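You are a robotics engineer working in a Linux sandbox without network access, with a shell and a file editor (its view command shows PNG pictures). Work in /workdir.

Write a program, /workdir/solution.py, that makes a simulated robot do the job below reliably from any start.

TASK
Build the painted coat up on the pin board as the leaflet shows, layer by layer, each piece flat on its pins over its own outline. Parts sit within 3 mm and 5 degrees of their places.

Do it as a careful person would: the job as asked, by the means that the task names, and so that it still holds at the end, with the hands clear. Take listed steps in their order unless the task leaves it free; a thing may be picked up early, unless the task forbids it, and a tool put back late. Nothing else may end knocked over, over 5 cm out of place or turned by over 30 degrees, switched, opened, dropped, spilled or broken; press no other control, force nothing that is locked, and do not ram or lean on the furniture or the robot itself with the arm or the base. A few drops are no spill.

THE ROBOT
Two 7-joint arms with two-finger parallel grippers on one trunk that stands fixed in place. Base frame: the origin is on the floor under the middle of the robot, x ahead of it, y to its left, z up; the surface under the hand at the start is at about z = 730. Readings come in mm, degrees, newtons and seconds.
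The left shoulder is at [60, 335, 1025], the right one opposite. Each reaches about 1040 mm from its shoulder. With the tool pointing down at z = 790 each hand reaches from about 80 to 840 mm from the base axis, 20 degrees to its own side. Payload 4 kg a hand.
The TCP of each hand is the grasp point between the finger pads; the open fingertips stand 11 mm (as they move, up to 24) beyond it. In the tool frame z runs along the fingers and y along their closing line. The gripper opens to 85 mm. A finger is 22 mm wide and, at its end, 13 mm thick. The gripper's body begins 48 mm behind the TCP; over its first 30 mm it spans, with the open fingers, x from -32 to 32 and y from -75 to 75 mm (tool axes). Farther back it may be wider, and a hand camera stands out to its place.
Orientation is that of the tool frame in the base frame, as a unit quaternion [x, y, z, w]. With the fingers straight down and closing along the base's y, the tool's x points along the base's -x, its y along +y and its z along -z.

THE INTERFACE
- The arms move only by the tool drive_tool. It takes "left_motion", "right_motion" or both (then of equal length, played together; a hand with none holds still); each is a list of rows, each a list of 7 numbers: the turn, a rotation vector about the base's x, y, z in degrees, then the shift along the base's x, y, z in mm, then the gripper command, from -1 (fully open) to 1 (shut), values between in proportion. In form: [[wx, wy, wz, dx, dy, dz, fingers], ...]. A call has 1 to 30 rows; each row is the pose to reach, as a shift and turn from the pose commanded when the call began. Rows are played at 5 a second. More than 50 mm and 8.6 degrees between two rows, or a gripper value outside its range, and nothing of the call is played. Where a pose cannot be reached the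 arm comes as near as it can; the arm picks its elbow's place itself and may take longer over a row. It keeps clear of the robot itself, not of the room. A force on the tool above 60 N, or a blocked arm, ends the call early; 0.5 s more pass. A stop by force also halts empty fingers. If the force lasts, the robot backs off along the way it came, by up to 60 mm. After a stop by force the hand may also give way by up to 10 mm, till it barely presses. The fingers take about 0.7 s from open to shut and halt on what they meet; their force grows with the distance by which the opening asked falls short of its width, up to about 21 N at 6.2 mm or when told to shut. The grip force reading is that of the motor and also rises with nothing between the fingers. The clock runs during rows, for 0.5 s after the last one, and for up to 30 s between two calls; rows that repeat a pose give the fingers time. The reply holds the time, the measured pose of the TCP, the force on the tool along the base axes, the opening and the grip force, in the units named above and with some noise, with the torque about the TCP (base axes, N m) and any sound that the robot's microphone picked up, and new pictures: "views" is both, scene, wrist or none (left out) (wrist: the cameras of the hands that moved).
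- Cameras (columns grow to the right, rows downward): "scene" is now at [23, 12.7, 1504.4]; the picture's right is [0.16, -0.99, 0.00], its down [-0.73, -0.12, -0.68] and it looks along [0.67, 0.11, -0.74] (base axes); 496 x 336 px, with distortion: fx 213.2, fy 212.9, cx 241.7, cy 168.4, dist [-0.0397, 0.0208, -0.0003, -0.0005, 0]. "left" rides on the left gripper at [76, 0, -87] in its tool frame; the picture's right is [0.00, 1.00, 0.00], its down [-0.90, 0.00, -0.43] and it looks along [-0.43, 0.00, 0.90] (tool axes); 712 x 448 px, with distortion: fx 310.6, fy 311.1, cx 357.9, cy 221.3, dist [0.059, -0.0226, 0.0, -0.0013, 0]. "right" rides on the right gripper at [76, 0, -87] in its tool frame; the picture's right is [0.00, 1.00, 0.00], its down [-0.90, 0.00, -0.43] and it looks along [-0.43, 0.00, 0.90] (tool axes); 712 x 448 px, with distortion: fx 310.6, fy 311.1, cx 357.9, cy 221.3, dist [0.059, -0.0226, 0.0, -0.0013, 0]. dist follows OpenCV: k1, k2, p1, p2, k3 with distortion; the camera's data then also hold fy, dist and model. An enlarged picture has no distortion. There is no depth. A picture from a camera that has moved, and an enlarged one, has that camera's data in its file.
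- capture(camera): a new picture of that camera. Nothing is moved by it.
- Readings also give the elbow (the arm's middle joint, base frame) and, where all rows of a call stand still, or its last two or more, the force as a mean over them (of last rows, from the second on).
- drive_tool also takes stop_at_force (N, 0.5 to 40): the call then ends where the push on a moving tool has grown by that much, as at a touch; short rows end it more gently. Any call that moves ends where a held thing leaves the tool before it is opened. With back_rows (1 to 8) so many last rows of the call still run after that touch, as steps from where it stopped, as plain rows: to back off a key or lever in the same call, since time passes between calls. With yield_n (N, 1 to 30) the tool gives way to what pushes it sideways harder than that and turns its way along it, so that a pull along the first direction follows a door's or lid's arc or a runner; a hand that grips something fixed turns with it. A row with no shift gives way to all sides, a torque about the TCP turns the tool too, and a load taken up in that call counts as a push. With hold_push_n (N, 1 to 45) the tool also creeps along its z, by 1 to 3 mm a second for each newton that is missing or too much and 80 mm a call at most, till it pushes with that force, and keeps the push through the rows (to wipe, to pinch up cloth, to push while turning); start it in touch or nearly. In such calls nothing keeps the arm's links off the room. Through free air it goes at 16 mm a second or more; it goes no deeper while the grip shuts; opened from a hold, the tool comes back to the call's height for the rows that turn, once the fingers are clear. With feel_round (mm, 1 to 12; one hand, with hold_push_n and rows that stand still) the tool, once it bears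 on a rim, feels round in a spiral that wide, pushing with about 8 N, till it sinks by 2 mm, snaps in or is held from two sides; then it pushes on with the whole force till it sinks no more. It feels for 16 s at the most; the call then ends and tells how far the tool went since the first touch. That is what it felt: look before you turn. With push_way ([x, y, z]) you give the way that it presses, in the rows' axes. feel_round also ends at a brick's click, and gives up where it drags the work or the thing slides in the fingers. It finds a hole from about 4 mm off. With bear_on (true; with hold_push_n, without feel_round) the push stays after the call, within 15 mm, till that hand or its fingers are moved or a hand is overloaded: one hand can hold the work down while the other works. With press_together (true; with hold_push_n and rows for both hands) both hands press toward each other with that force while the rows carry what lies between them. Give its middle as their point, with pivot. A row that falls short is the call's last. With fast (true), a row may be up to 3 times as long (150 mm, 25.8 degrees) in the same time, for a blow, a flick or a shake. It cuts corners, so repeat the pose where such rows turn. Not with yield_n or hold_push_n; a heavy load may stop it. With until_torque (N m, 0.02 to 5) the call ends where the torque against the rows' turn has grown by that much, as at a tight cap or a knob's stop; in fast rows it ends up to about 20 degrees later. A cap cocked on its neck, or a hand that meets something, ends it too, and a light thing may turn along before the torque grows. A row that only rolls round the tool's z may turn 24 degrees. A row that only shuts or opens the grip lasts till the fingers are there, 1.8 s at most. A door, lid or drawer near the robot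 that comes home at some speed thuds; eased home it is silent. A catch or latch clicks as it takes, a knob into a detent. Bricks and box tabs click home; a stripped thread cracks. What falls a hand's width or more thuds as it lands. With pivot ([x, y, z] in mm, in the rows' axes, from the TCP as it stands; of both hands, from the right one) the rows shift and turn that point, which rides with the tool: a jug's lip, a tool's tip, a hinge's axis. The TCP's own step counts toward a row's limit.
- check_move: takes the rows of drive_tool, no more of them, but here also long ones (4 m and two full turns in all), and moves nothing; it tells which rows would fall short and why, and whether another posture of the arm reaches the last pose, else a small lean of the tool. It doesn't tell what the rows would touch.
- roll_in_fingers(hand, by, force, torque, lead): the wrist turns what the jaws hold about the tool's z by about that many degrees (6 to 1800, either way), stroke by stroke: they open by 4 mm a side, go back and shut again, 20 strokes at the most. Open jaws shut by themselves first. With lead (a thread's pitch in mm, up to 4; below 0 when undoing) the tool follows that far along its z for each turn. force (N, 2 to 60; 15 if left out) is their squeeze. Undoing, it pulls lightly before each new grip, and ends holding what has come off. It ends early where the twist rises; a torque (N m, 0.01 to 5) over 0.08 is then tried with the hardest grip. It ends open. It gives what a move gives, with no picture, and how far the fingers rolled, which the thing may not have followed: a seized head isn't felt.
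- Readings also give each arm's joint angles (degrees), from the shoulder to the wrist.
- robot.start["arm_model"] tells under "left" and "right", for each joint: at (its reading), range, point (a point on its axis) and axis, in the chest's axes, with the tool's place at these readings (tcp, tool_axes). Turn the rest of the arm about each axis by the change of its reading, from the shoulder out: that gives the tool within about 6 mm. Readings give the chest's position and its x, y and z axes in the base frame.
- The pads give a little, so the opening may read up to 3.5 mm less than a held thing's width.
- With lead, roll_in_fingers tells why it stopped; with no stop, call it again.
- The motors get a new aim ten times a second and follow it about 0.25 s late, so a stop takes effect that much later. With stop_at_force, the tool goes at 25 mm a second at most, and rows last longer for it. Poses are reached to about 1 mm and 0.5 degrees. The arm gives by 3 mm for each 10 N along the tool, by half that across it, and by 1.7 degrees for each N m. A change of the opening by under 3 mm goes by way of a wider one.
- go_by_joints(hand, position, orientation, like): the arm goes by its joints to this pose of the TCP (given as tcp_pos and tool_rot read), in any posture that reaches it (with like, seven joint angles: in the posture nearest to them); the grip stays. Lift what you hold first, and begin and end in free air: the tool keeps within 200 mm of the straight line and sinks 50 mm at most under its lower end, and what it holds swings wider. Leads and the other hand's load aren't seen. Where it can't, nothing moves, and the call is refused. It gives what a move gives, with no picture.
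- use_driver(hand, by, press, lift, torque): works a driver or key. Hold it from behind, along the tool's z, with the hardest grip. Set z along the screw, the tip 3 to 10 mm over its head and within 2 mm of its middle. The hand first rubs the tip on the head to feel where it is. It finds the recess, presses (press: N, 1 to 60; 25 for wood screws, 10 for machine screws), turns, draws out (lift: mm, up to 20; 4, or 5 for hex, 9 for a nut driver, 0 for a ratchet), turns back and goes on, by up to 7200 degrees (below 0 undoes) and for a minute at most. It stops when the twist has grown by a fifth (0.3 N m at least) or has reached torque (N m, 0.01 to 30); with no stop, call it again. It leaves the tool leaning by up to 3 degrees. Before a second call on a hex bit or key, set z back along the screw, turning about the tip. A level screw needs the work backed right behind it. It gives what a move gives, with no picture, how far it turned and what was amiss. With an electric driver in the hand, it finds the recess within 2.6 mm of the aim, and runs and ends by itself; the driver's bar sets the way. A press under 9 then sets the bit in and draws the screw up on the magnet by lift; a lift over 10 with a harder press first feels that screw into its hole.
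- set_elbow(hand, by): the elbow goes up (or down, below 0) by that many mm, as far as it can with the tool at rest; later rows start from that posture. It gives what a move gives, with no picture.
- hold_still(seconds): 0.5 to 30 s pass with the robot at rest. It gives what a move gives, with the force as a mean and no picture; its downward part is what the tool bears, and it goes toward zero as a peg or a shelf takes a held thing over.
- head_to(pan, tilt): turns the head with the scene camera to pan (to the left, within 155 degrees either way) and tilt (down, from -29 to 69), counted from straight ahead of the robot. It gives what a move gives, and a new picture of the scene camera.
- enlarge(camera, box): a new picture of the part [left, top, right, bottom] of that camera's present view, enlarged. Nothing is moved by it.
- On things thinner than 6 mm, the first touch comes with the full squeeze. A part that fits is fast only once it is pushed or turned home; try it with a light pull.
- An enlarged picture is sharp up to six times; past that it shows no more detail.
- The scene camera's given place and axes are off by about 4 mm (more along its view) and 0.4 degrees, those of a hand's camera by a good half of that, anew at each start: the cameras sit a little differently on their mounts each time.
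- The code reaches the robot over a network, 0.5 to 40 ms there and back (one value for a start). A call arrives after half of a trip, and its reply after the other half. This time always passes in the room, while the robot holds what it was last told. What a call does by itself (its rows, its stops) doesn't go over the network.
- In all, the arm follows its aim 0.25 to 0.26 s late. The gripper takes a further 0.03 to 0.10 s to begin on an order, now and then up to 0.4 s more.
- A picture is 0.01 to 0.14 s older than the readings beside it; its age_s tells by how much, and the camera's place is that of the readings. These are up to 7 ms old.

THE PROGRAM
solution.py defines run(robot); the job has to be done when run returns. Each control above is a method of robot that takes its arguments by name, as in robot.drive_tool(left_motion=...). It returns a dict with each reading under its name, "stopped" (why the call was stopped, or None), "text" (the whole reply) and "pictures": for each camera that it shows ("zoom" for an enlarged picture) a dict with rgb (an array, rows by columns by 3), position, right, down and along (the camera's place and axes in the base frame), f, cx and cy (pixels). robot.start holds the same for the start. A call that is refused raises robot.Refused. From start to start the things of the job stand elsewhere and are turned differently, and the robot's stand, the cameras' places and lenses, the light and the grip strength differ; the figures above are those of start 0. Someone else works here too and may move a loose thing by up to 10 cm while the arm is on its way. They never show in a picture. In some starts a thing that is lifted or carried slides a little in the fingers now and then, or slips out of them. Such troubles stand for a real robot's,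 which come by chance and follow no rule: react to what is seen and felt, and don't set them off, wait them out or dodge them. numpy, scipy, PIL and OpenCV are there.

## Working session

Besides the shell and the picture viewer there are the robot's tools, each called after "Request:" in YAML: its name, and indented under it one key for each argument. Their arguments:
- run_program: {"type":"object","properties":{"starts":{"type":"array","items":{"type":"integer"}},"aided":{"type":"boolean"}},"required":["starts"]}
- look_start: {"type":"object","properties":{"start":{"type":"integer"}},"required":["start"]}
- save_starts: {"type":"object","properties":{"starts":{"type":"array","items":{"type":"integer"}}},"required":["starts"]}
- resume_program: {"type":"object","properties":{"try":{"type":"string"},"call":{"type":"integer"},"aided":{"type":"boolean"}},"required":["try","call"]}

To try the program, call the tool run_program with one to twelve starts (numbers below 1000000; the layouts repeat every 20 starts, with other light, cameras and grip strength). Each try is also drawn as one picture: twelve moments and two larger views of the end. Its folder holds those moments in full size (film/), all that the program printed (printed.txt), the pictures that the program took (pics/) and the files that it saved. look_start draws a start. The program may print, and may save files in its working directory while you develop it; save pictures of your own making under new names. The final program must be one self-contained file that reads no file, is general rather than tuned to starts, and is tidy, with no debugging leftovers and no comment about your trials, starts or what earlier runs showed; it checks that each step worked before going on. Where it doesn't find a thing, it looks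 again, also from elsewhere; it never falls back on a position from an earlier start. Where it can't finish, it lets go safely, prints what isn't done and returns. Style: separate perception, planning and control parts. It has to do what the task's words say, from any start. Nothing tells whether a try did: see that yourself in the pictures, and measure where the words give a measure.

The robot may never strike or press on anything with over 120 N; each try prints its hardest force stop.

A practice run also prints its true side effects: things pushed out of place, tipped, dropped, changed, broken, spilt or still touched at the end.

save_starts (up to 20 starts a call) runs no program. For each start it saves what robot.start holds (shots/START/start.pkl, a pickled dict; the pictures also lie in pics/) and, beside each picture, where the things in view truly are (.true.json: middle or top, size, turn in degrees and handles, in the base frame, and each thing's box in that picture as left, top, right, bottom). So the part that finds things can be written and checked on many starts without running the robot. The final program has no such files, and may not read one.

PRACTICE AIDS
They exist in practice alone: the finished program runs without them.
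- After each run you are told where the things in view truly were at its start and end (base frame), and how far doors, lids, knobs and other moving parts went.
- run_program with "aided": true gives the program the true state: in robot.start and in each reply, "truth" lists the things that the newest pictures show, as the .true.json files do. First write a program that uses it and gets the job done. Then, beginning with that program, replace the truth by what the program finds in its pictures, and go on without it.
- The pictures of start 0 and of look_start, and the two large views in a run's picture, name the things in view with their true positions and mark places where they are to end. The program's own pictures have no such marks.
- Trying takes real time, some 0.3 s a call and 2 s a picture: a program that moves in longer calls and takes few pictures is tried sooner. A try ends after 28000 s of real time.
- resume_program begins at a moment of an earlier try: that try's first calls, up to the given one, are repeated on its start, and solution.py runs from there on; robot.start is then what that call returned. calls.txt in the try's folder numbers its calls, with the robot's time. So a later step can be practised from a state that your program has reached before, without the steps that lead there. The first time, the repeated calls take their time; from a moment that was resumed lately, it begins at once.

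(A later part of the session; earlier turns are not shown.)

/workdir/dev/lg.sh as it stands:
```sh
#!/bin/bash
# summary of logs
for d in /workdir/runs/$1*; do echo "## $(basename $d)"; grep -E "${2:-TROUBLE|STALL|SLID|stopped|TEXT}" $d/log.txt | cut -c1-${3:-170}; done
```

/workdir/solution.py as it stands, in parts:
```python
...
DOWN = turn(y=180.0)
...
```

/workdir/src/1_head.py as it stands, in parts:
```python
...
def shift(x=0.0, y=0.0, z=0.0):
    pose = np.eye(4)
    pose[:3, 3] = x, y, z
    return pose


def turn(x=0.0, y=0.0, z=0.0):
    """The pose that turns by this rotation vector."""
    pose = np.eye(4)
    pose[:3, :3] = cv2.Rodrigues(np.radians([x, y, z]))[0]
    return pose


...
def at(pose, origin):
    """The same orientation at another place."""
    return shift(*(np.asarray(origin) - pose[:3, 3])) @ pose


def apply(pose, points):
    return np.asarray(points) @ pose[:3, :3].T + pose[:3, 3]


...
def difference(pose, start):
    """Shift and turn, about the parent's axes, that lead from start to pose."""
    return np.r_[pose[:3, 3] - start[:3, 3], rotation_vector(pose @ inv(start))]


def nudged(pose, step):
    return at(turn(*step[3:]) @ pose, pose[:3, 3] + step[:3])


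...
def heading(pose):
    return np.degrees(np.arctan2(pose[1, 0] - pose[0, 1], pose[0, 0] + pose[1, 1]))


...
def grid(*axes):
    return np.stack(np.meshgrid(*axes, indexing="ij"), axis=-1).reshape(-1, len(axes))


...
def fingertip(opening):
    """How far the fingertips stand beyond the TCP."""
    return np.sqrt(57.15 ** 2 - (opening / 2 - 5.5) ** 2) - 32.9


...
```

```bash
cd /workdir && cat dev/ed.py dev/ld.py dev/t25.py; awk '/DROPPED belt ties 35/{f=1} f' runs/025_start32/log.txt | cut -c1-200 | head -24; grep -h "lay_down" runs/025_*/log.txt | cut -c1-170
```

```text
H,S,P,D='/workdir/src/1_head.py','/workdir/src/2_see.py','/workdir/src/3_plan.py','/workdir/src/4_do.py'
def sub(f,a,b,n=1):
    s=open(f).read(); assert s.count(a)>=1,(f,a); assert n==0 or s.count(a)==1,('many',a); open(f,'w').write(s.replace(a,b))
def swap(f,start,end,new):
    """replaces from the text start up to (not including) the text end"""
    s=open(f).read(); assert s.count(start)==1,(start,s.count(start)); i=s.index(start); j=s.index(end,i+len(start)) if end else len(s); open(f,'w').write(s[:i]+new+s[j:])
import os; os.environ["OPENBLAS_NUM_THREADS"]="1"
import sys,glob,pickle,time,os
for f in sorted(glob.glob('/workdir/src/[0-9]_*.py')): exec(compile(open(f).read(),f,'exec'))
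note=lambda *a:None; show=note
np.set_printoptions(precision=2,suppress=True,linewidth=220)
from vis import sheet,load,STARTS
TN=dict(zip(['left olive sleeve','right olive sleeve','olive underlayer','chestnut bodice','violet collar','chestnut checked skirt panel','brown checked skirt panel','cream belt','cream belt ties'],PIECES))
def tpose(t):
    p=TN[t['name']]; c=(p.polygon.min(0)+p.polygon.max(0))/2
    return shift(*t['centre'])@turn(z=t['yaw'])@shift(-c[0],-c[1],4.5)
def toolpose(e):
    M=shift(*e['p']); M[:3,:3]=Rotation.from_quat(e['q']).as_matrix(); return M
MOUNT0=frame((0,1,0),(-0.902,0,-0.4317),(-0.4317,0,0.902),(75.6,0,-87))
def draw(view,rgb,items):
    im=rgb.copy()
    for o,pose,col in items:
        for u in view.pixels(apply(pose,np.concatenate([e.points for e in o]))):
            if abs(u).max()<5000: cv2.circle(im,(int(round(u[0]*4)),int(round(u[1]*4))),4,col,-1,cv2.LINE_AA,2)
    return im

NAMED={p.name:p for p in PIECES}
def mkview(v):
    rgb=cv2.imdecode(v['pic']['rgb'],1); w=View(dict(v['pic'],rgb=rgb),v['pose'],v['tint']); w.hidden=np.where(cv2.imdecode(v['hidden'],0)>0,FAR,-FAR).astype(np.float32); w.rgb=rgb; return w
def views(prefix,tags=None,names=None):
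    for f in sorted(glob.glob('/workdir/runs/%s*/views.pkl'%prefix)):
        for v in pickle.load(open(f,'rb')):
            if (tags is None or v['tag'] in tags) and (names is None or v['piece'] in names): v['run']=f.split('/')[-2]; yield v
from p20 import *
sc=scene_of(3)
for p in PIECES:
    for f in p.faces[1:]:
        sc.loose={f:shift(480,-250,738+f.thickness)@turn(z=30)}; t=time.time()
        g=plan_grasp(sc,f,SHOULDERS)
        if not g: print(p.name,'none'); continue
        r=letting_go(f,g.width,inv(g.tool)); P=r.tool@inv(g.tool)
        L=Load(f,g.width,inv(g.tool)); sc.loose={}; t1=time.time(); pl=plan_rest(sc,g.side,L)
        print('%-21s'%p.name,p.faces.index(f),'w %.1f cost %.1f pitch %.0f lean %.0f slant %.0f drop %.1f'%(g.width,g.cost,tilt(g.tool@DOWN),tilt(r.tool@DOWN),np.degrees(np.arccos(np.clip((P[:3,:3]@f.paintward)[2],-1,1))),apply(P,f.corners)[:,2].min()),pl is not None,round(t1-t,1),round(time.time()-t1,1))
[811] DROPPED belt ties 35.89
[811] TROUBLE belt ties dropped for a test 
[811] ===== belt ties 6
[817] survey {}
[819] scan [490.13 -18.81 737.04] [array([482., -91., 758.])]
[827]       body 6 [(np.float64(0.7968710877907992), np.float64(0.7798516852573657)), (np.float64(0.7968905086387602), np.float64(0.7798462837353386))]
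[827]    body #218 belt ties BACK q 0.80 seen 1.00 [466.38 -94.22 762.53] tilt 32.4 [481.85 -91.43 758.05]
[827]    body #219 belt ties BACK q 0.80 seen 1.00 [466.38 -94.22 762.53] tilt 32.4 [481.85 -91.43 758.05]
[827]    body #220 belt ties BACK q 0.80 seen 1.00 [466.38 -94.22 762.53] tilt 32.4 [481.85 -91.43 758.05]
[827]    body #221 belt ties BACK q 0.80 seen 1.00 [466.38 -94.22 762.53] tilt 32.4 [481.85 -91.43 758.05]
[828] grasp left 25.68 5.0 3.35 [590.77 -47.72 776.79 214.41  57.82 -18.64] [519.34 -40.86 801.43 222.36  35.04 -38.43]
[831]    settle [-0.14  0.32 -0.05 -0.22  0.16 -0.07] 1
[832]    at grasp [-0.34 -0.08 -0.05 -0.22  0.16 -0.07] 35.4
[833]    gripped 25.68 25.7
[834] lay_down [439.88 106.09 737.03] [431.32 -32.07 779.95 212.19 -20.33  31.97] slant 90.0 drop -0.0
[839] ===== belt ties 7
[842] look_over {}
[843]       steadied 0.03 0.01 [ 0.05  0.04 -0.17 44.38 -0.5   2.09]
[843]    measure #222 belt ties q 0.03 seen 1.00 [433.42 104.65 745.87] tilt 44.4
[843]       hue 0.0
[845] scan [439.88 106.09 746.03] [array([405., 108., 746.]), array([404., 130., 746.])]
[853]       body 12 [(np.float64(0.30994646542457827), np.float64(0.21383207912992183)), (np.float64(0.291697589654159), np.float64(-0.20799695067070673)), (np.float64(0.2713913060897539), np.float64(
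[853]    body #223 belt ties EDGE0 q 0.31 seen 0.94 [404.86 105.63 784.73] tilt 52.5 [404.54 108.35 746.04]
[853]    body #224 belt ties EDGE0 q 0.31 seen 0.94 [404.86 105.63 784.73] tilt 52.5 [404.54 108.35 746.04]
[537] lay_down [ 491.71 -170.96  737.4 ] [463.87  21.52 771.3   68.14  35.09 -14.29] slant 89.99 drop 0.0
[567] lay_down [466.51 105.03 737.43] [475.18 -27.94 769.19  57.62   4.23  -2.67] slant 50.0 drop -0.0
[634] lay_down [490.03 126.99 737.42] [475.48 -25.38 771.06 115.48 -40.4  -19.59] slant 90.0 drop -0.0
[660] lay_down [465.68 103.07 737.42] [475.23 -28.09 769.69  58.46   4.24  -2.59] slant 50.0 drop -0.0
[227] lay_down [ 516.15 -244.71  737.46] [462.61   9.72 765.39  80.14  37.53  -6.56] slant 90.0 drop 3.95
[255] lay_down [440.79   6.12 737.45] [504.83 -40.54 766.92  70.35   4.67  -1.67] slant 50.0 drop -0.0
[334] lay_down [365.25   5.03 737.44] [460.35 -45.78 764.43 225.41 -32.24  32.06] slant 90.0 drop 2.56
[364] lay_down [440.74  29.38 737.44] [487.36 -39.15 764.91  69.03   7.37  -2.86] slant 30.0 drop 0.0
[514] lay_down [416.02  32.21 737.44] [480.78 -39.08 763.42 219.05 -23.84  29.59] slant 90.0 drop 8.74
[543] lay_down [389.69   4.24 737.44] [468.2  -44.39 770.82  74.38  36.66 -10.38] slant 90.0 drop -0.0
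[572] lay_down [ 414.69 -245.57  737.46] [685.81 -57.95 766.02  57.85   6.61  -4.16] slant 30.0 drop -0.0
[655] lay_down [ 439.83 -244.29  737.46] [387.2   11.46 764.01  78.28  -6.35   1.38] slant 15.0 drop 0.58
[752] lay_down [390.13   5.81 737.45] [487.39  44.24 798.15 135.79 -31.45 -32.49] slant 90.0 drop 0.0
[783] lay_down [ 389.66 -245.59  737.45] [677.29 -59.   800.46  58.97  32.57 -19.65] slant 90.0 drop -0.0
[206] lay_down [364.81 206.09 737.14] [335.99 -22.64 774.17 292.81   0.07  -0.17] slant 90.0 drop 0.0
[235] lay_down [441.65 -44.7  737.13] [539.82 -44.94 766.03 225.35   3.54  -3.47] slant 40.0 drop -0.0
[374] lay_down [364.94 206.65 737.14] [614.99  61.79 764.83 298.59 -33.2  -18.  ] slant 90.0 drop 3.29
[406] lay_down [391.23 204.67 737.14] [354.99 -21.24 765.91 201.47   1.93  -4.89] slant 40.0 drop 0.0
[604] lay_down [415.36 -43.62 737.11] [457.17  39.15 771.16  50.92  29.3  -24.16] slant 89.99 drop 0.0
[631] lay_down [340.89 -43.9  737.11] [482.21 -51.99 767.98  52.31   3.9   -2.97] slant 50.0 drop 0.0
[730] lay_down [414.09 207.63 737.15] [362.43 -20.57 774.72 200.95 -13.66  35.61] slant 90.0 drop -0.0
[186] lay_down [490.14   6.12 737.75] [552.23  38.11 765.   141.71   7.3    9.12] slant 0.0 drop -0.0
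[381] lay_down [539.81   6.63 737.75] [590.61  37.74 776.41  52.29 -30.49 -39.37] slant 40.0 drop 16.51
[410] lay_down [465.31  29.84 737.75] [504.29 -37.18 764.67 216.99  15.11 -20.03] slant 90.0 drop -0.0
[438] lay_down [490.12  29.43 737.75] [522.95 -35.88 763.16 215.9    8.79 -12.08] slant 40.0 drop 0.0
[486] lay_down [415.52  32.17 737.74] [479.85 -39.17 763.77 218.95 -24.01  29.36] slant 90.0 drop 9.05
[503] lay_down [515.42   6.8  737.75] [559.22 -35.68 773.52 305.47 -30.6  -22.1 ] slant 90.0 drop 0.0
[261] lay_down [490.17 104.08 737.03] [485.29 -28.09 764.98 298.26 -33.22 -17.9 ] slant 90.0 drop 3.48
[288] lay_down [440.89 103.85 737.02] [584.82  48.5  766.78 311.72  -3.73  -3.33] slant 49.99 drop 0.0
[340] lay_down [490.5  104.59 737.03] [487.83 -28.3  767.76  58.39  12.76  -7.92] slant 50.0 drop 0.0
[504] lay_down [415.75 106.75 737.02] [567.71  51.39 771.84 248.62 -35.15  13.92] slant 89.99 drop 0.0
[534] lay_down [ 466.7  -143.3   737.05] [459.35  23.6  767.73 306.56  -4.21  -3.08] slant 49.99 drop 0.0
[577] lay_down [ 490.53 -143.09  737.05] [470.41  23.7  770.33  66.33  34.71 -15.11] slant 90.0 drop -0.0
[607] lay_down [464.89 106.03 737.03] [473.84 -27.83 768.19  57.95   4.2   -2.69] slant 50.0 drop 0.0
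[654] lay_down [ 490.74 -146.07  737.04] [631.85 -47.07 763.26 137.12  -0.09  -0.01] slant 0.0 drop -0.0
[710] lay_down [ 466.58 -144.1   737.04] [455.86  24.45 765.76  65.48   3.35  -1.51] slant 15.0 drop -0.0
[751] lay_down [ 465.57 -143.92  737.04] [451.21  23.81 763.17 246.29 -10.92   4.88] slant 0.0 drop -0.0
[790] lay_down [ 465.75 -144.53  737.04] [451.9   23.92 757.78 246.13   0.06  -0.12] slant 0.0 drop -0.0
[834] lay_down [439.88 106.09 737.03] [431.32 -32.07 779.95 212.19 -20.33  31.97] slant 90.0 drop -0.0
[264] lay_down [389.22 105.46 736.68] [405.52 -34.46 772.64 304.56   0.15  -0.21] slant 90.0 drop -0.0
[300] lay_down [ 314.88 -145.35  736.67] [544.63 -62.   766.58 242.17   4.59  -2.4 ] slant 40.0 drop 0.0
[444] lay_down [363.97 130.33 736.69] [551.91  57.47 760.66 302.66  -6.7   -4.28] slant 30.0 drop 1.53
[530] lay_down [516.2  -44.8  736.67] [588.78 -40.09 760.65 220.45   5.11  -5.9 ] slant 30.0 drop 0.86
[559] lay_down [ 389.38 -144.64  736.67] [378.07  29.69 770.85  60.42  32.75 -18.55] slant 90.0 drop 0.0
[592] lay_down [ 364.97 -144.28  736.66] [576.63 -56.26 768.07  56.3    4.2   -2.82] slant 50.0 drop -0.0
[674] lay_down [364.47 103.12 736.68] [531.45  53.94 756.98 216.15   0.12  -0.05] slant 0.0 drop -0.0
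```

```bash
cd /workdir && ls -la runs/025_start*/*.pkl 2>/dev/null; du -sh runs; df -h . | tail -1; dev/lg.sh 025 "TROUBLE|stopped|escape|drag|pressed|untangled|look-over" 150 | grep -v "dropped for a test" | head -150
```

```text
1.2G	runs
/dev/vda        252G  2.7G   79G   4% /
## 025_start27
[183] drag left [-10.5  -18.19   0.     0.    -0.     0.  ]
[204] drag right [ -3.88 -14.49   0.     0.     0.    -0.  ]
[220] drag right [ -3.88 -14.49   0.     0.     0.    -0.  ]
[237] drag right [ -3.88 -14.49   0.     0.    -0.    -0.  ]
[254] drag right [ -3.88 -14.49   0.     0.     0.     0.  ]
[270] drag right [ -3.88 -14.49   0.     0.     0.     0.  ]
[287] drag right [  0. -15.   0.   0.   0.  -0.]
[304] drag right [ -3.11 -11.59   0.     0.     0.     0.  ]
[320] drag right [ 0. -9.  0. -0.  0.  0.]
[331] drag right [-1.55 -5.8   0.   -0.    0.    0.  ]
[342] drag right [-1.55 -5.8   0.    0.    0.    0.  ]
[426] ===== look-over 0
[636] stopped stopped in row 17 (left hand): the force on the tool changed by as much as was asked; the  [-0.5, 0.7, 0.5] [490.34 131.46 771.83]
[807] ===== look-over 0
## 025_start28
[195] TROUBLE collar the fingers missed it 
[654] stopped stopped in row 6 (right hand): the force on the tool changed by as much as was asked; the  [-0.7, 0.0, 0.7] [ 455.1 -126.3  816.8]
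[654] TROUBLE belt it met something above its pins 
[657] stopped stopped in row 17 (right hand): the force on the tool changed by as much as was asked; the [-0.1, -0.2, 1.5] [ 438.7 -257.4  769.7]
[689] ===== look-over 0
[856] ===== look-over 0
## 025_start29
[208] stopped stopped in row 17 (left hand): the force on the tool changed by as much as was asked; the  [-0.6, 0.6, 0.6] [370.92 205.38 775.88]
[237] stopped stopped in row 17 (left hand): the force on the tool changed by as much as was asked; the  [-0.2, -0.3, -0.2] [441.12 -45.82 767.18]
[301] drag left [-2.33 -8.69  0.    0.    0.   -0.  ]
[318] drag left [ 3.  -5.2  0.  -0.  -0.  -0. ]
[335] drag left [ 3.  -5.2  0.   0.   0.   0. ]
[352] drag left [  7.76 -28.98   0.     0.     0.    -0.  ]
[408] stopped stopped in row 17 (left hand): the force on the tool changed by as much as was asked; the  [0.1, -0.3, 0.1] [391.42 206.18 766.98]
[441] ===== look-over 0
[732] stopped stopped in row 17 (left hand): the force on the tool changed by as much as was asked; the  [0.2, -0.6, 2.6] [400.02 208.78 775.48]
[853] TROUBLE belt ties it was not found 
[953] TROUBLE belt ties it was not found 
[1039] TROUBLE belt ties it was not found 
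[1140] TROUBLE belt ties it was not found 
## 025_start31
[67] TROUBLE right sleeve the fingers missed it 
[185] TROUBLE collar row 1 steps farther than a row can; nothing moved Traceback (most recent call last):
    e = arm.robot.drive_tool(**{arm.side + '_motion': rows}); arm.read(e); arm.aim = arm.tool if e['stopped'] else rest[-1]
[248] ===== look-over 0
[399] untangled [-35.6, 15.4, 0.6, 101.2, -0.5, 63.5, 1.5] [ 378.9 -558.9  980.3]
[487] TROUBLE belt it slipped out of the fingers 
[488] stopped stopped in row 1 (left hand): the held thing left the tool; the commanded pose is now the  [-0.1, -0.1, 0.8] [432.12  32.32 831.35]
[535] TROUBLE belt it slipped out of the fingers 
[536] stopped stopped in row 1 (left hand): the held thing left the tool; the commanded pose is now the  [0.6, -0.2, -0.4] [516.32   1.52 830.45]
[573] ===== look-over 0
[654]    escape [-2.   -3.46]
[672] ===== look-over 0
## 025_start32
[47] stopped stopped in row 12 (left hand): the held thing left the tool; the commanded pose is now the [0.0, -0.1, 0.1] [470.47  25.07 798.54]
[47] TROUBLE left sleeve it slipped out of the fingers 
[51] drag right [ 0. 12.  0.  0.  0. -0.]
[63] drag right [-3.11 11.59  0.    0.   -0.    0.  ]
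[99] ===== look-over 0
[218] TROUBLE collar it slipped out of the fingers 
[219] stopped stopped in row 1 (left hand): the held thing left the tool; the commanded pose is now the  [0.0, 0.6, -0.5] [611.07  88.57 829.74]
[390] ===== look-over 0
[609] stopped stopped in row 17 (left hand): the force on the tool changed by as much as was asked; the  [0.2, 0.7, 0.0] [478.87 114.37 768.94]
[652]    escape [1.   1.73]
[688] ===== look-over 0
[788]    escape [-2.   -3.46]
[939] TROUBLE belt ties it was not found 
[979] TROUBLE belt ties it was not found 
[1073] TROUBLE belt ties it was not found 
[1152] TROUBLE belt ties it was not found 
## 025_start37
[197] drag left [-60.   0.   0.   0.   0.   0.]
[267] stopped stopped in row 17 (left hand): the force on the tool changed by as much as was asked; the  [-0.1, 0.2, 0.6] [394.95 105.25 773.39]
[302] stopped stopped in row 17 (left hand): the force on the tool changed by as much as was asked; the  [0.5, -0.4, 0.0] [ 316.15 -145.85  767.59]
[625] ===== look-over 0
[708] drag right [-2.33  8.69  0.    0.    0.   -0.  ]
[731]    escape [3.46 2.  ]
[732] stopped stopped in row 3 (right hand): the force on the tool changed by as much as was asked; the  [0.3, -0.8, 0.0] [327.   48.  783.9]
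[751] ===== look-over 0
```

```bash
cd /workdir && awk '/DROPPED collar/{f=1} f' runs/025_start27/log.txt | grep -v "steadied\|marks\|sink" | cut -c1-190 | head -90
```

```text
[171] DROPPED collar 14.9
[171] TROUBLE collar dropped for a test 
[171] ===== collar 1
[177] survey {'brown skirt panel': 0.87, 'chestnut skirt panel': 0.86, 'belt': 0.74, 'belt ties': 0.54}
[180]    lead #41 collar q 0.93 seen 1.00 [488.02 -57.8  767.43] tilt 0.0
[180] scan [490.67 -21.69 737.42] []
[182] look_over {'brown skirt panel': 0.38}
[183]    measure #42 collar q 0.98 seen 1.00 [488.32 -57.68 767.43] tilt 0.0
[183] drag left [-10.5  -18.19   0.     0.    -0.     0.  ]
[191] ===== collar 2
[197] look_over {'chestnut skirt panel': 0.59}
[198]    measure #43 collar q 0.38 seen 1.00 [476.65 -75.38 765.98] tilt 37.1
[201]    lead #44 collar q 0.95 seen 1.00 [485.17 -62.46 767.43] tilt 0.0
[201] scan [477.82 -75.87 767.43] []
[203] look_over {'brown skirt panel': 0.37}
[204]    measure #45 collar q 0.97 seen 1.00 [485.2  -62.07 767.43] tilt 0.0
[204] drag right [ -3.88 -14.49   0.     0.     0.    -0.  ]
[210] ===== collar 3
[213] look_over {'chestnut skirt panel': 0.89, 'brown skirt panel': 0.55}
[214]    measure #46 collar q 0.39 seen 1.00 [483.36 -72.41 769.8 ] tilt 15.4
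[217]    lead #47 collar q 0.95 seen 1.00 [484.67 -62.75 767.43] tilt 0.0
[217] scan [481.32 -76.56 767.43] [array([394.,  20., 758.])]
[219] look_over {'chestnut skirt panel': 0.84}
[220]    measure #48 collar q 0.98 seen 1.00 [484.63 -63.23 767.43] tilt 0.0
[220] drag right [ -3.88 -14.49   0.     0.     0.    -0.  ]
[226] ===== collar 4
[230] look_over {'brown skirt panel': 0.65}
[231]    measure #49 collar q 0.33 seen 1.00 [478.53 -78.85 764.95] tilt 28.3
[234]    lead #50 collar q 0.94 seen 1.00 [483.82 -62.79 767.43] tilt 0.0
[234] scan [480.75 -77.72 767.43] []
[236] look_over {'brown skirt panel': 0.45}
[237]    measure #51 collar q 0.98 seen 1.00 [483.61 -62.81 767.43] tilt 0.0
[237] drag right [ -3.88 -14.49   0.     0.    -0.    -0.  ]
[244] ===== collar 5
[247] look_over {'chestnut skirt panel': 0.8}
[248]    measure #52 collar q 0.35 seen 1.00 [476.37 -76.67 766.8 ] tilt 34.4
[251]    lead #53 collar q 0.95 seen 1.00 [484.25 -62.62 767.43] tilt 0.0
[251] scan [479.73 -77.3  767.43] []
[253] look_over {'chestnut skirt panel': 0.83}
[254]    measure #54 collar q 0.98 seen 1.00 [484.04 -62.56 767.43] tilt 0.0
[254] drag right [ -3.88 -14.49   0.     0.     0.     0.  ]
[260] ===== collar 6
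[263] look_over {'chestnut skirt panel': 0.89, 'brown skirt panel': 0.55}
[264]    measure #55 collar q 0.35 seen 1.00 [482.79 -73.62 768.76] tilt 41.6
[267]    lead #56 collar q 0.96 seen 1.00 [483.86 -62.84 767.43] tilt 0.0
[267] scan [480.16 -77.04 767.43] [array([395.,  20., 758.])]
[269] look_over {'chestnut skirt panel': 0.85}
[270]    measure #57 collar q 0.97 seen 1.00 [483.65 -62.92 767.43] tilt 0.0
[270] drag right [ -3.88 -14.49   0.     0.     0.     0.  ]
[276] ===== collar 7
[280] look_over {'brown skirt panel': 0.6}
[281]    measure #58 collar q 0.33 seen 1.00 [477.87 -79.31 770.31] tilt 40.0
[284]    lead #59 collar q 0.94 seen 1.00 [483.19 -62.81 767.43] tilt 0.0
[284] scan [479.77 -77.41 767.43] []
[286] look_over {'brown skirt panel': 0.45}
[287]    measure #60 collar q 0.97 seen 1.00 [482.81 -62.67 767.43] tilt 0.0
[287] drag right [  0. -15.   0.   0.   0.  -0.]
[294] ===== collar 8
[297] look_over {'chestnut skirt panel': 0.81}
[298]    measure #61 collar q 0.32 seen 1.00 [481.61 -74.05 767.35] tilt 19.2
[301]    lead #62 collar q 0.96 seen 1.00 [483.54 -64.62 767.43] tilt 0.0
[301] scan [482.81 -77.67 767.43] []
[303] look_over {'chestnut skirt panel': 0.85}
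[304]    measure #63 collar q 0.98 seen 1.00 [483.38 -64.61 767.43] tilt 0.0
[304] drag right [ -3.11 -11.59   0.     0.     0.     0.  ]
[310] ===== collar 9
[313] look_over {'chestnut skirt panel': 0.9, 'brown skirt panel': 0.54}
[314]    measure #64 collar q 0.55 seen 1.00 [485.19 -70.5  778.08] tilt 19.9
[317]    lead #65 collar q 0.95 seen 1.00 [482.4  -68.9  767.43] tilt 0.0
[317] scan [480.28 -76.2  767.43] []
[319] look_over {'chestnut skirt panel': 0.88, 'brown skirt panel': 0.32}
[320]    measure #66 collar q 0.98 seen 1.00 [482.12 -69.03 767.43] tilt 0.0
[320] drag right [ 0. -9.  0. -0.  0.  0.]
[326] ===== collar 10
[330] look_over {'brown skirt panel': 0.64}
[331]    measure #67 collar q 0.99 seen 1.00 [482.25 -70.27 767.42] tilt 0.0
[331] drag right [-1.55 -5.8   0.   -0.    0.    0.  ]
[338] ===== collar 11
[341] look_over {'chestnut skirt panel': 0.81}
[342]    measure #68 collar q 0.97 seen 1.00 [482.62 -70.14 767.42] tilt 0.0
[342] drag right [-1.55 -5.8   0.    0.    0.    0.  ]
[348] ===== collar 12
[351] look_over {'chestnut skirt panel': 0.89, 'brown skirt panel': 0.51}
[352]    measure #69 collar q 0.97 seen 1.00 [481.97 -71.84 767.43] tilt 0.0
[352] grasp right 22.48 2.0 12.72 [495.89  32.2  789.87 256.47 -24.31   5.85] [594.05  31.31 798.87 238.41 -21.29  13.1 ]
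[354]    measure #70 collar q 0.96 seen 1.00 [482.79 -70.8  767.42] tilt 0.0
[355]    settle [ 0.35  0.09 -1.33  0.06  0.14 -0.12] 0
[356]    at grasp [ 0.25  0.49  1.17 -0.01  0.05 -0.11] 26.6
[357]    gripped 22.48 22.2
[358]    in_hand #71 collar q 0.87 seen 0.71 [483.01 -71.61 767.42] tilt 0.0 [ 0.22 -0.81 -0.    0.02 -0.02  0.61] 22.2 
```

```bash
cd /workdir && cat dev/p20.py dev/sh.py; awk '/\[2[89][0-9]\]/{f=1} f' runs/025_start29/log.txt | grep -v "steadied\|marks\|sink" | cut -c1-190 | head -50
```

```text
from ld import *
import json
def scene_of(s):
    T={}
    for f in sorted(glob.glob('/workdir/shots/%d/pics/*.true.json'%s)):
        J=json.load(open(f)); J=J if isinstance(J,list) else J.get('things',J)
        for t in J: T[t['name']]=t
    sc=Scene(); b=T['pin board']['centre']; m=T['coat work mat']['centre']
    sc.board=shift(b[0],b[1],750)@turn(z=-90); sc.mat=shift(m[0],m[1],738)@turn(z=-90)
    l=T.get('coat leaflet',dict(centre=[m[0]+300,m[1],863],yaw=-90)); sc.leaflet=shift(*l['centre'])@turn(z=l['yaw'])@turn(x=63)@shift(y=-148)
    sc.loose={TN[n]:tpose(t) for n,t in T.items() if n in TN}
    return sc
if __name__=='__main__':
  for s in sorted(int(d.split('/')[-1]) for d in glob.glob('/workdir/shots/*'))[int(sys.argv[1])::int(sys.argv[2])]:
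    sc=scene_of(s); out=[]; t=time.time()
    for p in PIECES:
        if p in sc.loose:
            side=handier_side(sc.loose[p][:3,3],sc.board[:3,3])
            g=plan_grasp(sc,p,[side],sc.place(p)) or plan_grasp(sc,p,SHOULDERS,sc.place(p))
            ob=sc.obstacles(but=p)
            out.append('%4.1f/%3.1f/%3.1f'%(g.cost,min(hand_room(sc.loose[p]@g.tool,g.width,g.play,ob),9),min(9,hand_room(sc.place(p)@g.tool,g.width,2.0,ob))) if g else '    NONE    ')
            del sc.loose[p]
        else: out.append('     -      ')
        sc.built.append(p)
    print(s,' '.join(out),round(time.time()-t),flush=True)
import sys,glob,cv2,numpy as np
run=glob.glob('/workdir/runs/%s*'%sys.argv[1])[0]; cols=int(sys.argv[2]); W=int(sys.argv[3]); ims=[]
for n in sys.argv[4:]:
    if n[0]=='@': run=glob.glob('/workdir/runs/%s*'%n[1:])[0]; continue
    f=glob.glob(run+'/v%03d_*'%int(n))[0] if n.isdigit() else glob.glob(run+'/'+n)[0]; im=cv2.imread(f); s=min(W/im.shape[1],W*.8/im.shape[0]); im=cv2.resize(im,None,fx=s,fy=s,interpolation=cv2.INTER_AREA)
    c=np.zeros((int(W*.8)+1,W+1,3),np.uint8); c[:im.shape[0],:im.shape[1]]=im; cv2.putText(c,n,(4,18),0,.6,(0,255,255),2); ims.append(c)
while len(ims)%cols: ims.append(ims[0]*0)
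cv2.imwrite('/workdir/dev/a.png',np.vstack([np.hstack(ims[i:i+cols]) for i in range(0,len(ims),cols)]))
[283] DROPPED collar 27.12
[283] TROUBLE collar dropped for a test 
[283] ===== collar 5
[289] survey {'chestnut skirt panel': 0.95, 'brown skirt panel': 0.9, 'belt': 0.63, 'belt ties': 0.6}
[292] scan [390.77  81.82 737.14] [array([446.,  45., 767.]), array([436.,  34., 767.])]
[301]       body 26 [(np.float64(0.7421945707508824), np.float64(1.3925293986757996)), (np.float64(0.7420305156558856), np.float64(1.3910450084328025))]
[301]    body #60 collar BACK q 0.74 seen 0.83 [443.95  40.13 768.87] tilt 4.4 [445.53  45.06 767.14]
[301]    body #61 collar BACK q 0.74 seen 0.83 [443.95  40.13 768.87] tilt 4.4 [445.53  45.06 767.14]
[301]    body #62 collar BACK q 0.74 seen 0.83 [443.95  40.13 768.87] tilt 4.4 [445.53  45.06 767.14]
[301]    body #63 collar BACK q 0.74 seen 0.83 [443.95  40.13 768.87] tilt 4.4 [445.53  45.06 767.14]
[301] drag left [-2.33 -8.69  0.    0.    0.   -0.  ]
[308] ===== collar 6
[318]       body 29 [(np.float64(0.7764043797252097), np.float64(1.4207488869558065)), (np.float64(0.7746166765067153), np.float64(1.4044376080506886)), (np.float64(0.7296435360277527), np.f
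[318]    body #64 collar BACK q 0.78 seen 0.91 [442.15  34.23 767.96] tilt 3.7 [441.62  31.44 768.87]
[318]    body #65 collar BACK q 0.78 seen 0.91 [442.15  34.23 767.96] tilt 3.7 [441.62  31.44 768.87]
[318]    body #66 collar BACK q 0.78 seen 0.91 [442.15  34.23 767.96] tilt 3.7 [441.62  31.44 768.87]
[318]    body #67 collar BACK q 0.78 seen 0.91 [442.15  34.23 767.96] tilt 3.7 [441.62  31.44 768.87]
[318] drag left [ 3.  -5.2  0.  -0.  -0.  -0. ]
[325] ===== collar 7
[335]       body 29 [(np.float64(0.7882794761734488), np.float64(1.3798771228446536)), (np.float64(0.7878580474902176), np.float64(1.3666117716256823)), (np.float64(0.788276785911624), np.fl
[335]    body #68 collar BACK q 0.79 seen 0.91 [442.03  34.28 767.62] tilt 3.7 [445.15  29.04 767.96]
[335]    body #69 collar BACK q 0.79 seen 0.91 [442.03  34.28 767.62] tilt 3.7 [445.15  29.04 767.96]
[335]    body #70 collar BACK q 0.79 seen 0.91 [442.03  34.28 767.62] tilt 3.7 [445.15  29.04 767.96]
[335]    body #71 collar BACK q 0.79 seen 0.91 [442.03  34.28 767.62] tilt 3.7 [445.15  29.04 767.96]
[335] drag left [ 3.  -5.2  0.   0.   0.   0. ]
[342] ===== collar 8
[352]       body 27 [(np.float64(0.7828267309186971), np.float64(1.3442223788100296)), (np.float64(0.7823607586358349), np.float64(1.3532020073091504)), (np.float64(0.7437934451548903), np.f
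[352]    body #72 collar BACK q 0.78 seen 0.92 [442.63  33.52 767.86] tilt 3.5 [445.03  29.09 767.62]
[352]    body #73 collar BACK q 0.78 seen 0.92 [442.63  33.52 767.86] tilt 3.5 [445.03  29.09 767.62]
[352]    body #74 collar BACK q 0.78 seen 0.92 [442.63  33.52 767.86] tilt 3.5 [445.03  29.09 767.62]
[352]    body #75 collar BACK q 0.78 seen 0.92 [442.63  33.52 767.86] tilt 3.5 [445.03  29.09 767.62]
[352] drag left [  7.76 -28.98   0.     0.     0.    -0.  ]
[359] ===== collar 9
[369]       body 27 [(np.float64(0.7905269579456462), np.float64(1.2933546174377644)), (np.float64(0.7905329308488318), np.float64(1.3007992718757178)), (np.float64(0.7621439117619159), np.f
[369]    body #76 collar BACK q 0.79 seen 1.00 [444.85  29.   768.29] tilt 13.3 [450.39   4.54 767.86]
[369]    body #77 collar BACK q 0.79 seen 1.00 [444.85  29.   768.29] tilt 13.3 [450.39   4.54 767.86]
[369]    body #78 collar BACK q 0.79 seen 1.00 [444.85  29.   768.29] tilt 13.3 [450.39   4.54 767.86]
[369]    body #79 collar BACK q 0.79 seen 1.00 [444.85  29.   768.29] tilt 13.3 [450.39   4.54 767.86]
[369] grasp right 28.25 3.5 9.21 [520.66  42.1  783.41 220.18  47.56 -41.37] [585.74  44.08 793.92 313.14  37.94  35.56]
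[371]    settle [ 0.31  0.47 -0.69  0.33  0.13 -0.14] 0
[372]    at grasp [-0.49 -0.43  0.11 -0.25  0.14 -0.1 ] 35.8
[373]    gripped 28.25 27.9
[374] lay_down [364.94 206.65 737.14] [614.99  61.79 764.83 298.59 -33.2  -18.  ] slant 90.0 drop 3.29
[379] ===== collar 10
[383] look_over {'collar': 0.38}
[384]    measure #80 collar q 0.13 seen 1.00 [365.83 211.55 746.23] tilt 28.0
[385]    measure #81 collar q 0.21 seen 1.00 [184.02 273.63 746.24] tilt 28.0
[387] scan [364.94 206.65 746.14] [array([369., 217., 746.]), array([294., 124., 758.])]
[398]       body 22 [(np.float64(0.8084424231084061), np.float64(-0.22462380113269836)), (np.float64(0.861734598977236), np.float64(0.21773512320419983)), (np.float64(0.8064526412940269), np
[398]    body #82 collar EDGE2 q 0.86 seen 1.00 [370.92 217.13 764.16] tilt 1.5 [369.31 216.98 746.14]
```

```bash
cd /workdir && python dev/sh.py 025_start27 4 400 42 45 48 57 63 69 @025_start29 61 69 && sed -n '/\[183\] drag/,/\[191\]/p;/\[204\] drag/,/\[210\]/p' runs/025_start27/log.txt | cut -c1-150; sed -n '184,191p;205,210p' runs/025_start27/calls.txt | cut -c1-250
```

```text
[183] drag left [-10.5  -18.19   0.     0.    -0.     0.  ]
[188]       sink [487.44 -62.64 792.03]
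[189]       sink [487.54 -62.74 792.03]
[191] ===== collar 2
[204] drag right [ -3.88 -14.49   0.     0.     0.    -0.  ]
[207]       sink [487.3 -62.3 791.8]
[208]       sink [487.3 -62.3 791.8]
[210] ===== collar 3
184 331.7 s drive_tool
185 338.4 s drive_tool
186 340.9 s drive_tool
187 343.2 s drive_tool
188 345.3 s drive_tool
189 347.4 s drive_tool
190 349.3 s drive_tool
191 351.1 s drive_tool
205 380.0 s drive_tool
206 382.3 s drive_tool
207 384.4 s drive_tool
208 386.5 s drive_tool
209 388.1 s drive_tool
210 389.8 s drive_tool
```

View /workdir/dev/a.png

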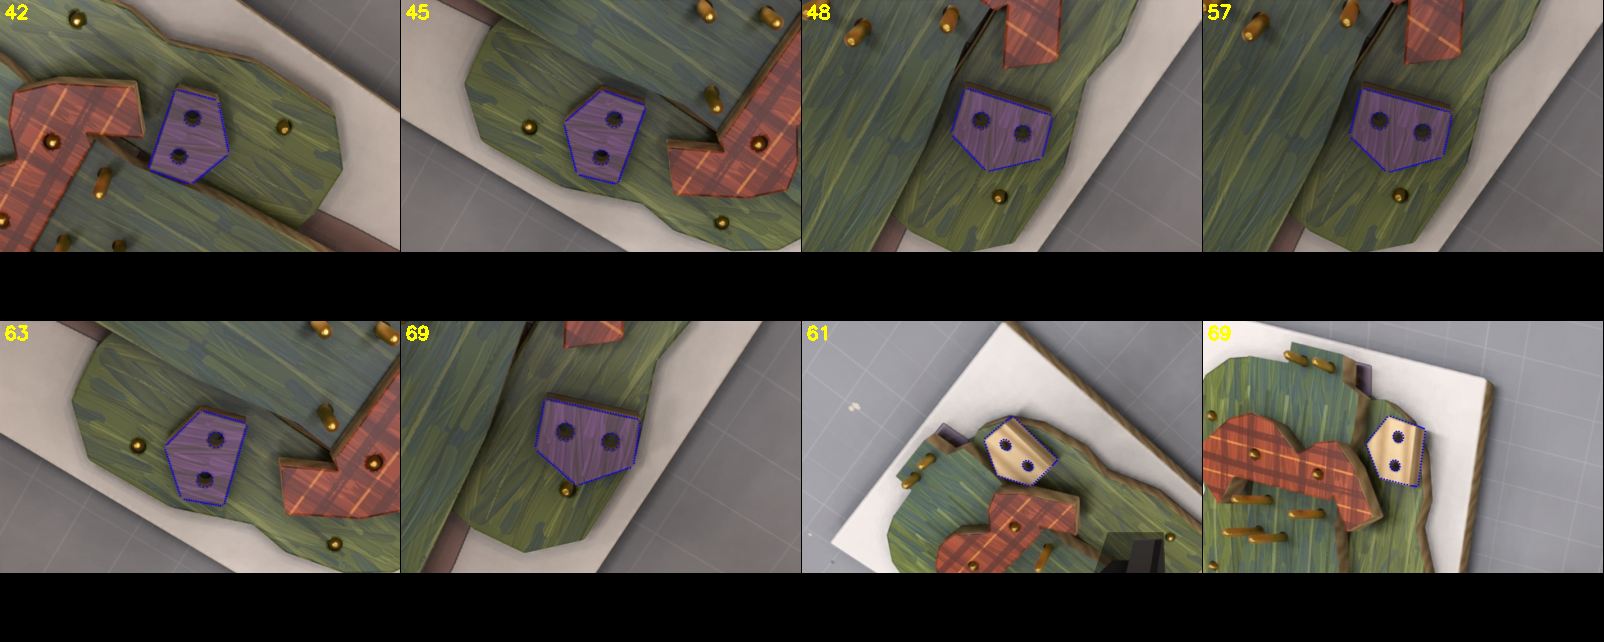

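```bash
cd /workdir && sed -n '/\[197\] drag/,/===== collar 3/p' runs/025_start37/log.txt | grep -v "steadied\|marks" | cut -c1-150 | head -8; grep -B3 "\[197\] drag" runs/025_start37/log.txt | cut -c1-150; sed -n '/\[47\] TROUBLE/,/grasp/p' runs/025_start32/log.txt | grep -v "steadied\|marks" | cut -c1-150 | head -30
cat > dev/x_drag.py <<'EOF'
class A:
    def __init__(s, robot, side):
        s.r, s.side = robot, side
        s.read(robot.hold_still(seconds=0.5)); s.aim = s.tool; s.g = 1.0
    def read(s, e):
        s.tool = shift(*e[s.side + "_tcp_pos"]); s.tool[:3, :3] = Rotation.from_quat(e[s.side + "_tool_rot"]).as_matrix(); s.f = e[s.side + '_ft_force']
    def play(s, tools, **o):
        rows = [[*np.roll(difference(t, s.aim), 3).tolist(), s.g] for t in tools]
        e = s.r.drive_tool(**{s.side + '_motion': rows}, **o); s.read(e); s.aim = s.tool if e['stopped'] or 'hold_push_n' in o else tools[-1]
        return e
    def glide(s, goal, step=15., **o):
        way = difference(goal, s.aim); n = int(max(norm(way[:3]) / step, norm(way[3:]) / 6)) + 1
        T = [nudged(s.aim, way * (k + 1) / n) for k in range(n)]
        for k in range(0, n, 30): s.play(T[k:k + 30], **o)
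def where(robot):
    e = robot.capture(camera='right')
    for t in e['truth']:
        if 'collar' in t['name']: return np.array(t['centre']), t['yaw']
def run(robot):
    np.set_printoptions(precision=1, suppress=True)
    a = A(robot, 'right'); c, yaw = where(robot); print(c, yaw)
    R = at(turn(z=heading(a.tool @ DOWN)) @ DOWN, (0, 0, 0))
    d = np.array([-0.26, -0.97, 0])
    for k, (force, step, pitch, off) in enumerate([(5, 3, 0, 0), (2, 3, 0, 0), (1, 1, 0, 0), (5, 0.7, 0, 0), (12, 1.5, 0, 0), (5, 1.5, 20, 0), (5, 1.5, -20, 0), (20, 1.5, 0, 0), (5, 8, 0, 0)]):
        if c[1] < -66: d = np.array([0.26, 0.97, 0])
        if c[1] > -62: d = np.array([-0.26, -0.97, 0])
        ax = np.cross((0, 0, 1), d)
        T = turn(*pitch * ax) @ R
        pts = apply(T, grid([-11, 11], [-13.5, 13.5], [fingertip(0)])); low = pts[pts[:, 2] < pts[:, 2].min() + 1].mean(0)
        top = at(T, c + (0, 0, 4.5) - low + (2, -3, 0))
        a.glide(shift(z=70) @ top); a.glide(shift(z=4) @ top, 6.)
        for _ in range(2): a.play([a.aim] * 8, hold_push_n=force, push_way=[0, 0, -1])
        p0 = a.tool[:3, 3]; n = int(round(8 / step))
        a.play([shift(*d * 8 * (i + 1) / n) @ a.aim for i in range(n)], hold_push_n=force, push_way=[0, 0, -1]); p1 = a.tool[:3, 3]; f = a.f
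        a.glide(shift(z=8) @ a.tool, 3.); a.glide(shift(z=70) @ top)
        c2, y2 = where(robot); print('force', force, 'step', step, 'pitch', pitch, 'finger', p1 - p0, 'F', f, 'piece', c2 - c, y2 - yaw, c2); c, yaw = c2, y2
EOF
cat src/1_head.py dev/x_drag.py > solution.py
```

```text
[197] drag left [-60.   0.   0.   0.   0.   0.]
[203]       sink [ 405.95 -125.35  770.49]
[204]       sink [ 405.95 -125.35  770.49]
[206] ===== collar 3
[197]       steadied 0.98 0.96 [ 0.1  -0.07 -0.18  0.76  0.25 -0.07]
[197]    measure #45 chestnut skirt panel q 0.96 seen 0.86 [ 426.95 -162.26  745.65] tilt 0.0
[197]    marks 521
[197] drag left [-60.   0.   0.   0.   0.   0.]
[47] TROUBLE left sleeve it slipped out of the fingers 
[47] ===== left sleeve 1
[50] look_over {'underlayer': 0.86, 'bodice': 0.65, 'right sleeve': 0.61}
[51]    measure #7 left sleeve q 0.91 seen 1.00 [498.13  19.49 763.89] tilt 19.7
[51] drag right [ 0. 12.  0.  0.  0. -0.]
[56]       sink [498.9  19.4 793.2]
[58] ===== left sleeve 2
[62] look_over {'underlayer': 0.91, 'bodice': 0.59, 'collar': 0.35}
[63]       brushwork 126 [ -0.94 -11.57   0.32   0.14   0.39  -1.89]
[63]    measure #8 left sleeve q 0.92 seen 1.00 [497.28  19.85 764.38] tilt 20.6
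[63] drag right [-3.11 11.59  0.    0.   -0.    0.  ]
[67]       sink [498.4  19.3 793.5]
[69] ===== left sleeve 3
[73] look_over {'collar': 0.88, 'brown skirt panel': 0.83, 'underlayer': 0.81, 'right sleeve': 0.66}
[74]    measure #9 left sleeve q 0.92 seen 1.00 [496.97  20.64 764.72] tilt 20.8
[74] grasp left 44.31 2.0 9.88 [516.54 -38.03 782.59  38.35  16.37  12.84] [514.68 -37.07 776.11  37.12   0.    -0.  ]
```

Request:
resume_program:
  try: "025_start27"
  call: 204
  aided: true

```text
start 27: the program crashed; ended at 378 s after 2 calls; force stops 0; side effects: none; picture: runs/026_start27/film.png
truly, at the start (base frame, mm): left olive sleeve middle [455.0, 336.0, 742.0], turned -32.0 degrees; right olive sleeve middle [430.0, 204.0, 742.0], turned 94.0 degrees; olive underlayer middle [470.0, 121.0, 742.0], turned -90.0 degrees; chestnut checked skirt panel middle [461.0, -213.0, 742.0], turned 103.0 degrees; brown checked skirt panel middle [442.0, -292.0, 742.0], turned 93.0 degrees; chestnut bodice middle [670.0, -287.0, 741.0], turned -151.0 degrees; violet collar middle [330.0, -71.0, 742.0], turned -61.0 degrees; cream belt ties middle [516.0, -435.0, 734.0], turned 116.0 degrees; cream belt middle [337.0, -303.0, 742.0], turned -68.0 degrees; pin board middle [480.0, -20.0, 763.0], turned -90.0 degrees; coat work mat middle [490.0, -20.0, 734.0], turned -90.0 degrees; coat leaflet middle [789.0, 18.0, 863.0], turned -88.0 degrees
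truly, at the end (base frame, mm): left olive sleeve middle [502.0, 23.0, 754.0], turned -90.0 degrees; right olive sleeve middle [501.0, -64.0, 754.0], turned -90.0 degrees; olive underlayer middle [484.0, -18.0, 763.0], turned -90.0 degrees; chestnut checked skirt panel middle [461.0, -213.0, 742.0], turned 103.0 degrees; brown checked skirt panel middle [442.0, -292.0, 742.0], turned 93.0 degrees; chestnut bodice middle [521.0, -18.0, 772.0], turned -89.0 degrees; violet collar middle [477.0, -69.0, 763.0], turned -80.0 degrees; cream belt ties middle [516.0, -435.0, 734.0], turned 116.0 degrees; cream belt middle [337.0, -303.0, 742.0], turned -68.0 degrees; pin board middle [480.0, -20.0, 763.0], turned -90.0 degrees; coat work mat middle [490.0, -20.0, 734.0], turned -90.0 degrees; coat leaflet middle [789.0, 18.0, 863.0], turned -88.0 degrees
[477. -69. 763.] -80.0
Traceback (most recent call last):
  File "solution.py", line 411, in run
    R = at(turn(z=heading(a.tool @ DOWN)) @ DOWN, (0, 0, 0))
                                   ^^^^
NameError: name 'DOWN' is not defined
```

```bash
cd /workdir && (cat src/1_head.py; echo "DOWN = turn(y=180.0)"; cat dev/x_drag.py) > solution.py
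```

```text
(no output)
```

Request:
resume_program:
  try: "025_start27"
  call: 204
  aided: true

```text
start 27: the program ran to its end; ended at 490 s after 74 calls; force stops 0; side effects: none; picture: runs/027_start27/film.png
truly, at the start (base frame, mm): left olive sleeve middle [455.0, 336.0, 742.0], turned -32.0 degrees; right olive sleeve middle [430.0, 204.0, 742.0], turned 94.0 degrees; olive underlayer middle [470.0, 121.0, 742.0], turned -90.0 degrees; chestnut checked skirt panel middle [461.0, -213.0, 742.0], turned 103.0 degrees; brown checked skirt panel middle [442.0, -292.0, 742.0], turned 93.0 degrees; chestnut bodice middle [670.0, -287.0, 741.0], turned -151.0 degrees; violet collar middle [330.0, -71.0, 742.0], turned -61.0 degrees; cream belt ties middle [516.0, -435.0, 734.0], turned 116.0 degrees; cream belt middle [337.0, -303.0, 742.0], turned -68.0 degrees; pin board middle [480.0, -20.0, 763.0], turned -90.0 degrees; coat work mat middle [490.0, -20.0, 734.0], turned -90.0 degrees; coat leaflet middle [789.0, 18.0, 863.0], turned -88.0 degrees
truly, at the end (base frame, mm): left olive sleeve middle [502.0, 23.0, 754.0], turned -90.0 degrees; right olive sleeve middle [502.0, -63.0, 754.0], turned -90.0 degrees; olive underlayer middle [484.0, -17.0, 763.0], turned -90.0 degrees; chestnut checked skirt panel middle [461.0, -213.0, 742.0], turned 103.0 degrees; brown checked skirt panel middle [442.0, -292.0, 742.0], turned 93.0 degrees; chestnut bodice middle [521.0, -17.0, 772.0], turned -89.0 degrees; violet collar middle [478.0, -63.0, 763.0], turned -80.0 degrees; cream belt ties middle [516.0, -435.0, 734.0], turned 116.0 degrees; cream belt middle [337.0, -303.0, 742.0], turned -68.0 degrees; pin board middle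 [481.0, -19.0, 763.0], turned -90.0 degrees; coat work mat middle [490.0, -20.0, 734.0], turned -90.0 degrees; coat leaflet middle [789.0, 18.0, 863.0], turned -88.0 degrees
[477. -69. 763.] -80.0
force 5 step 3 pitch 0 finger [ 1.6  6.1 -0.1] F [-1.2, -2.8, 4.8] piece [1. 4. 0.] 0.0 [478. -65. 763.]
force 2 step 3 pitch 0 finger [2.1 7.4 0. ] F [0.2, -1.2, 2.5] piece [0. 0. 0.] -1.0 [478. -65. 763.]
force 1 step 1 pitch 0 finger [ 2.   7.3 -0.2] F [0.8, 0.0, 1.1] piece [0. 0. 0.] 0.0 [478. -65. 763.]
force 5 step 0.7 pitch 0 finger [1.4 6.8 0. ] F [0.6, -2.0, 5.5] piece [0. 2. 0.] -3.0 [478. -63. 763.]
force 12 step 1.5 pitch 0 finger [2.  5.3 0. ] F [-1.6, -5.0, 11.9] piece [3. 5. 0.] 0.0 [481. -58. 763.]
force 5 step 1.5 pitch 20 finger [-1.6 -5.1  0.3] F [0.2, 2.0, 4.6] piece [0. 0. 0.] 0.0 [481. -58. 763.]
force 5 step 1.5 pitch -20 finger [-2.9 -6.8 -0.5] F [-2.2, -0.3, 5.2] piece [-2.  0.  0.] 4.0 [479. -58. 763.]
force 20 step 1.5 pitch 0 finger [-0.2 -0.5  0. ] F [1.5, 7.4, 17.6] piece [-1. -5.  0.] 0.0 [478. -63. 763.]
force 5 step 8 pitch 0 finger [-1.9 -5.7  0. ] F [-0.8, 1.5, 3.8] piece [0. 0. 0.] 0.0 [478. -63. 763.]
```

```bash
cd /workdir && python - <<'EOF'
s=open('dev/x_drag.py').read()
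i=s.index("    for k, (force"); j=s.index("\n",i)
s=s[:i]+"    for k, (force, step, pitch, spin) in enumerate([(f, 2., 0, sp) for sp in (0, 90) for f in (5, 10, 14) for _ in range(3)]):"+s[j:]
s=s.replace("T = turn(*pitch * ax) @ R","T = turn(z=spin) @ R").replace("'pitch', pitch","'spin', heading(T @ DOWN).round()").replace("int(round(8 / step))","5").replace("d * 8 *","d * 10 *").replace("if c[1] < -66","if c[1] < -65").replace("if c[1] > -62","if c[1] > -64.5")
s=s.replace("return np.array(t['centre']), t['yaw']","return np.array(t['centre']), t['yaw']")
open('dev/x_drag.py','w').write(s)
EOF
(cat src/1_head.py; echo "DOWN = turn(y=180.0)"; cat dev/x_drag.py) > solution.py
```

```text
(no output)
```

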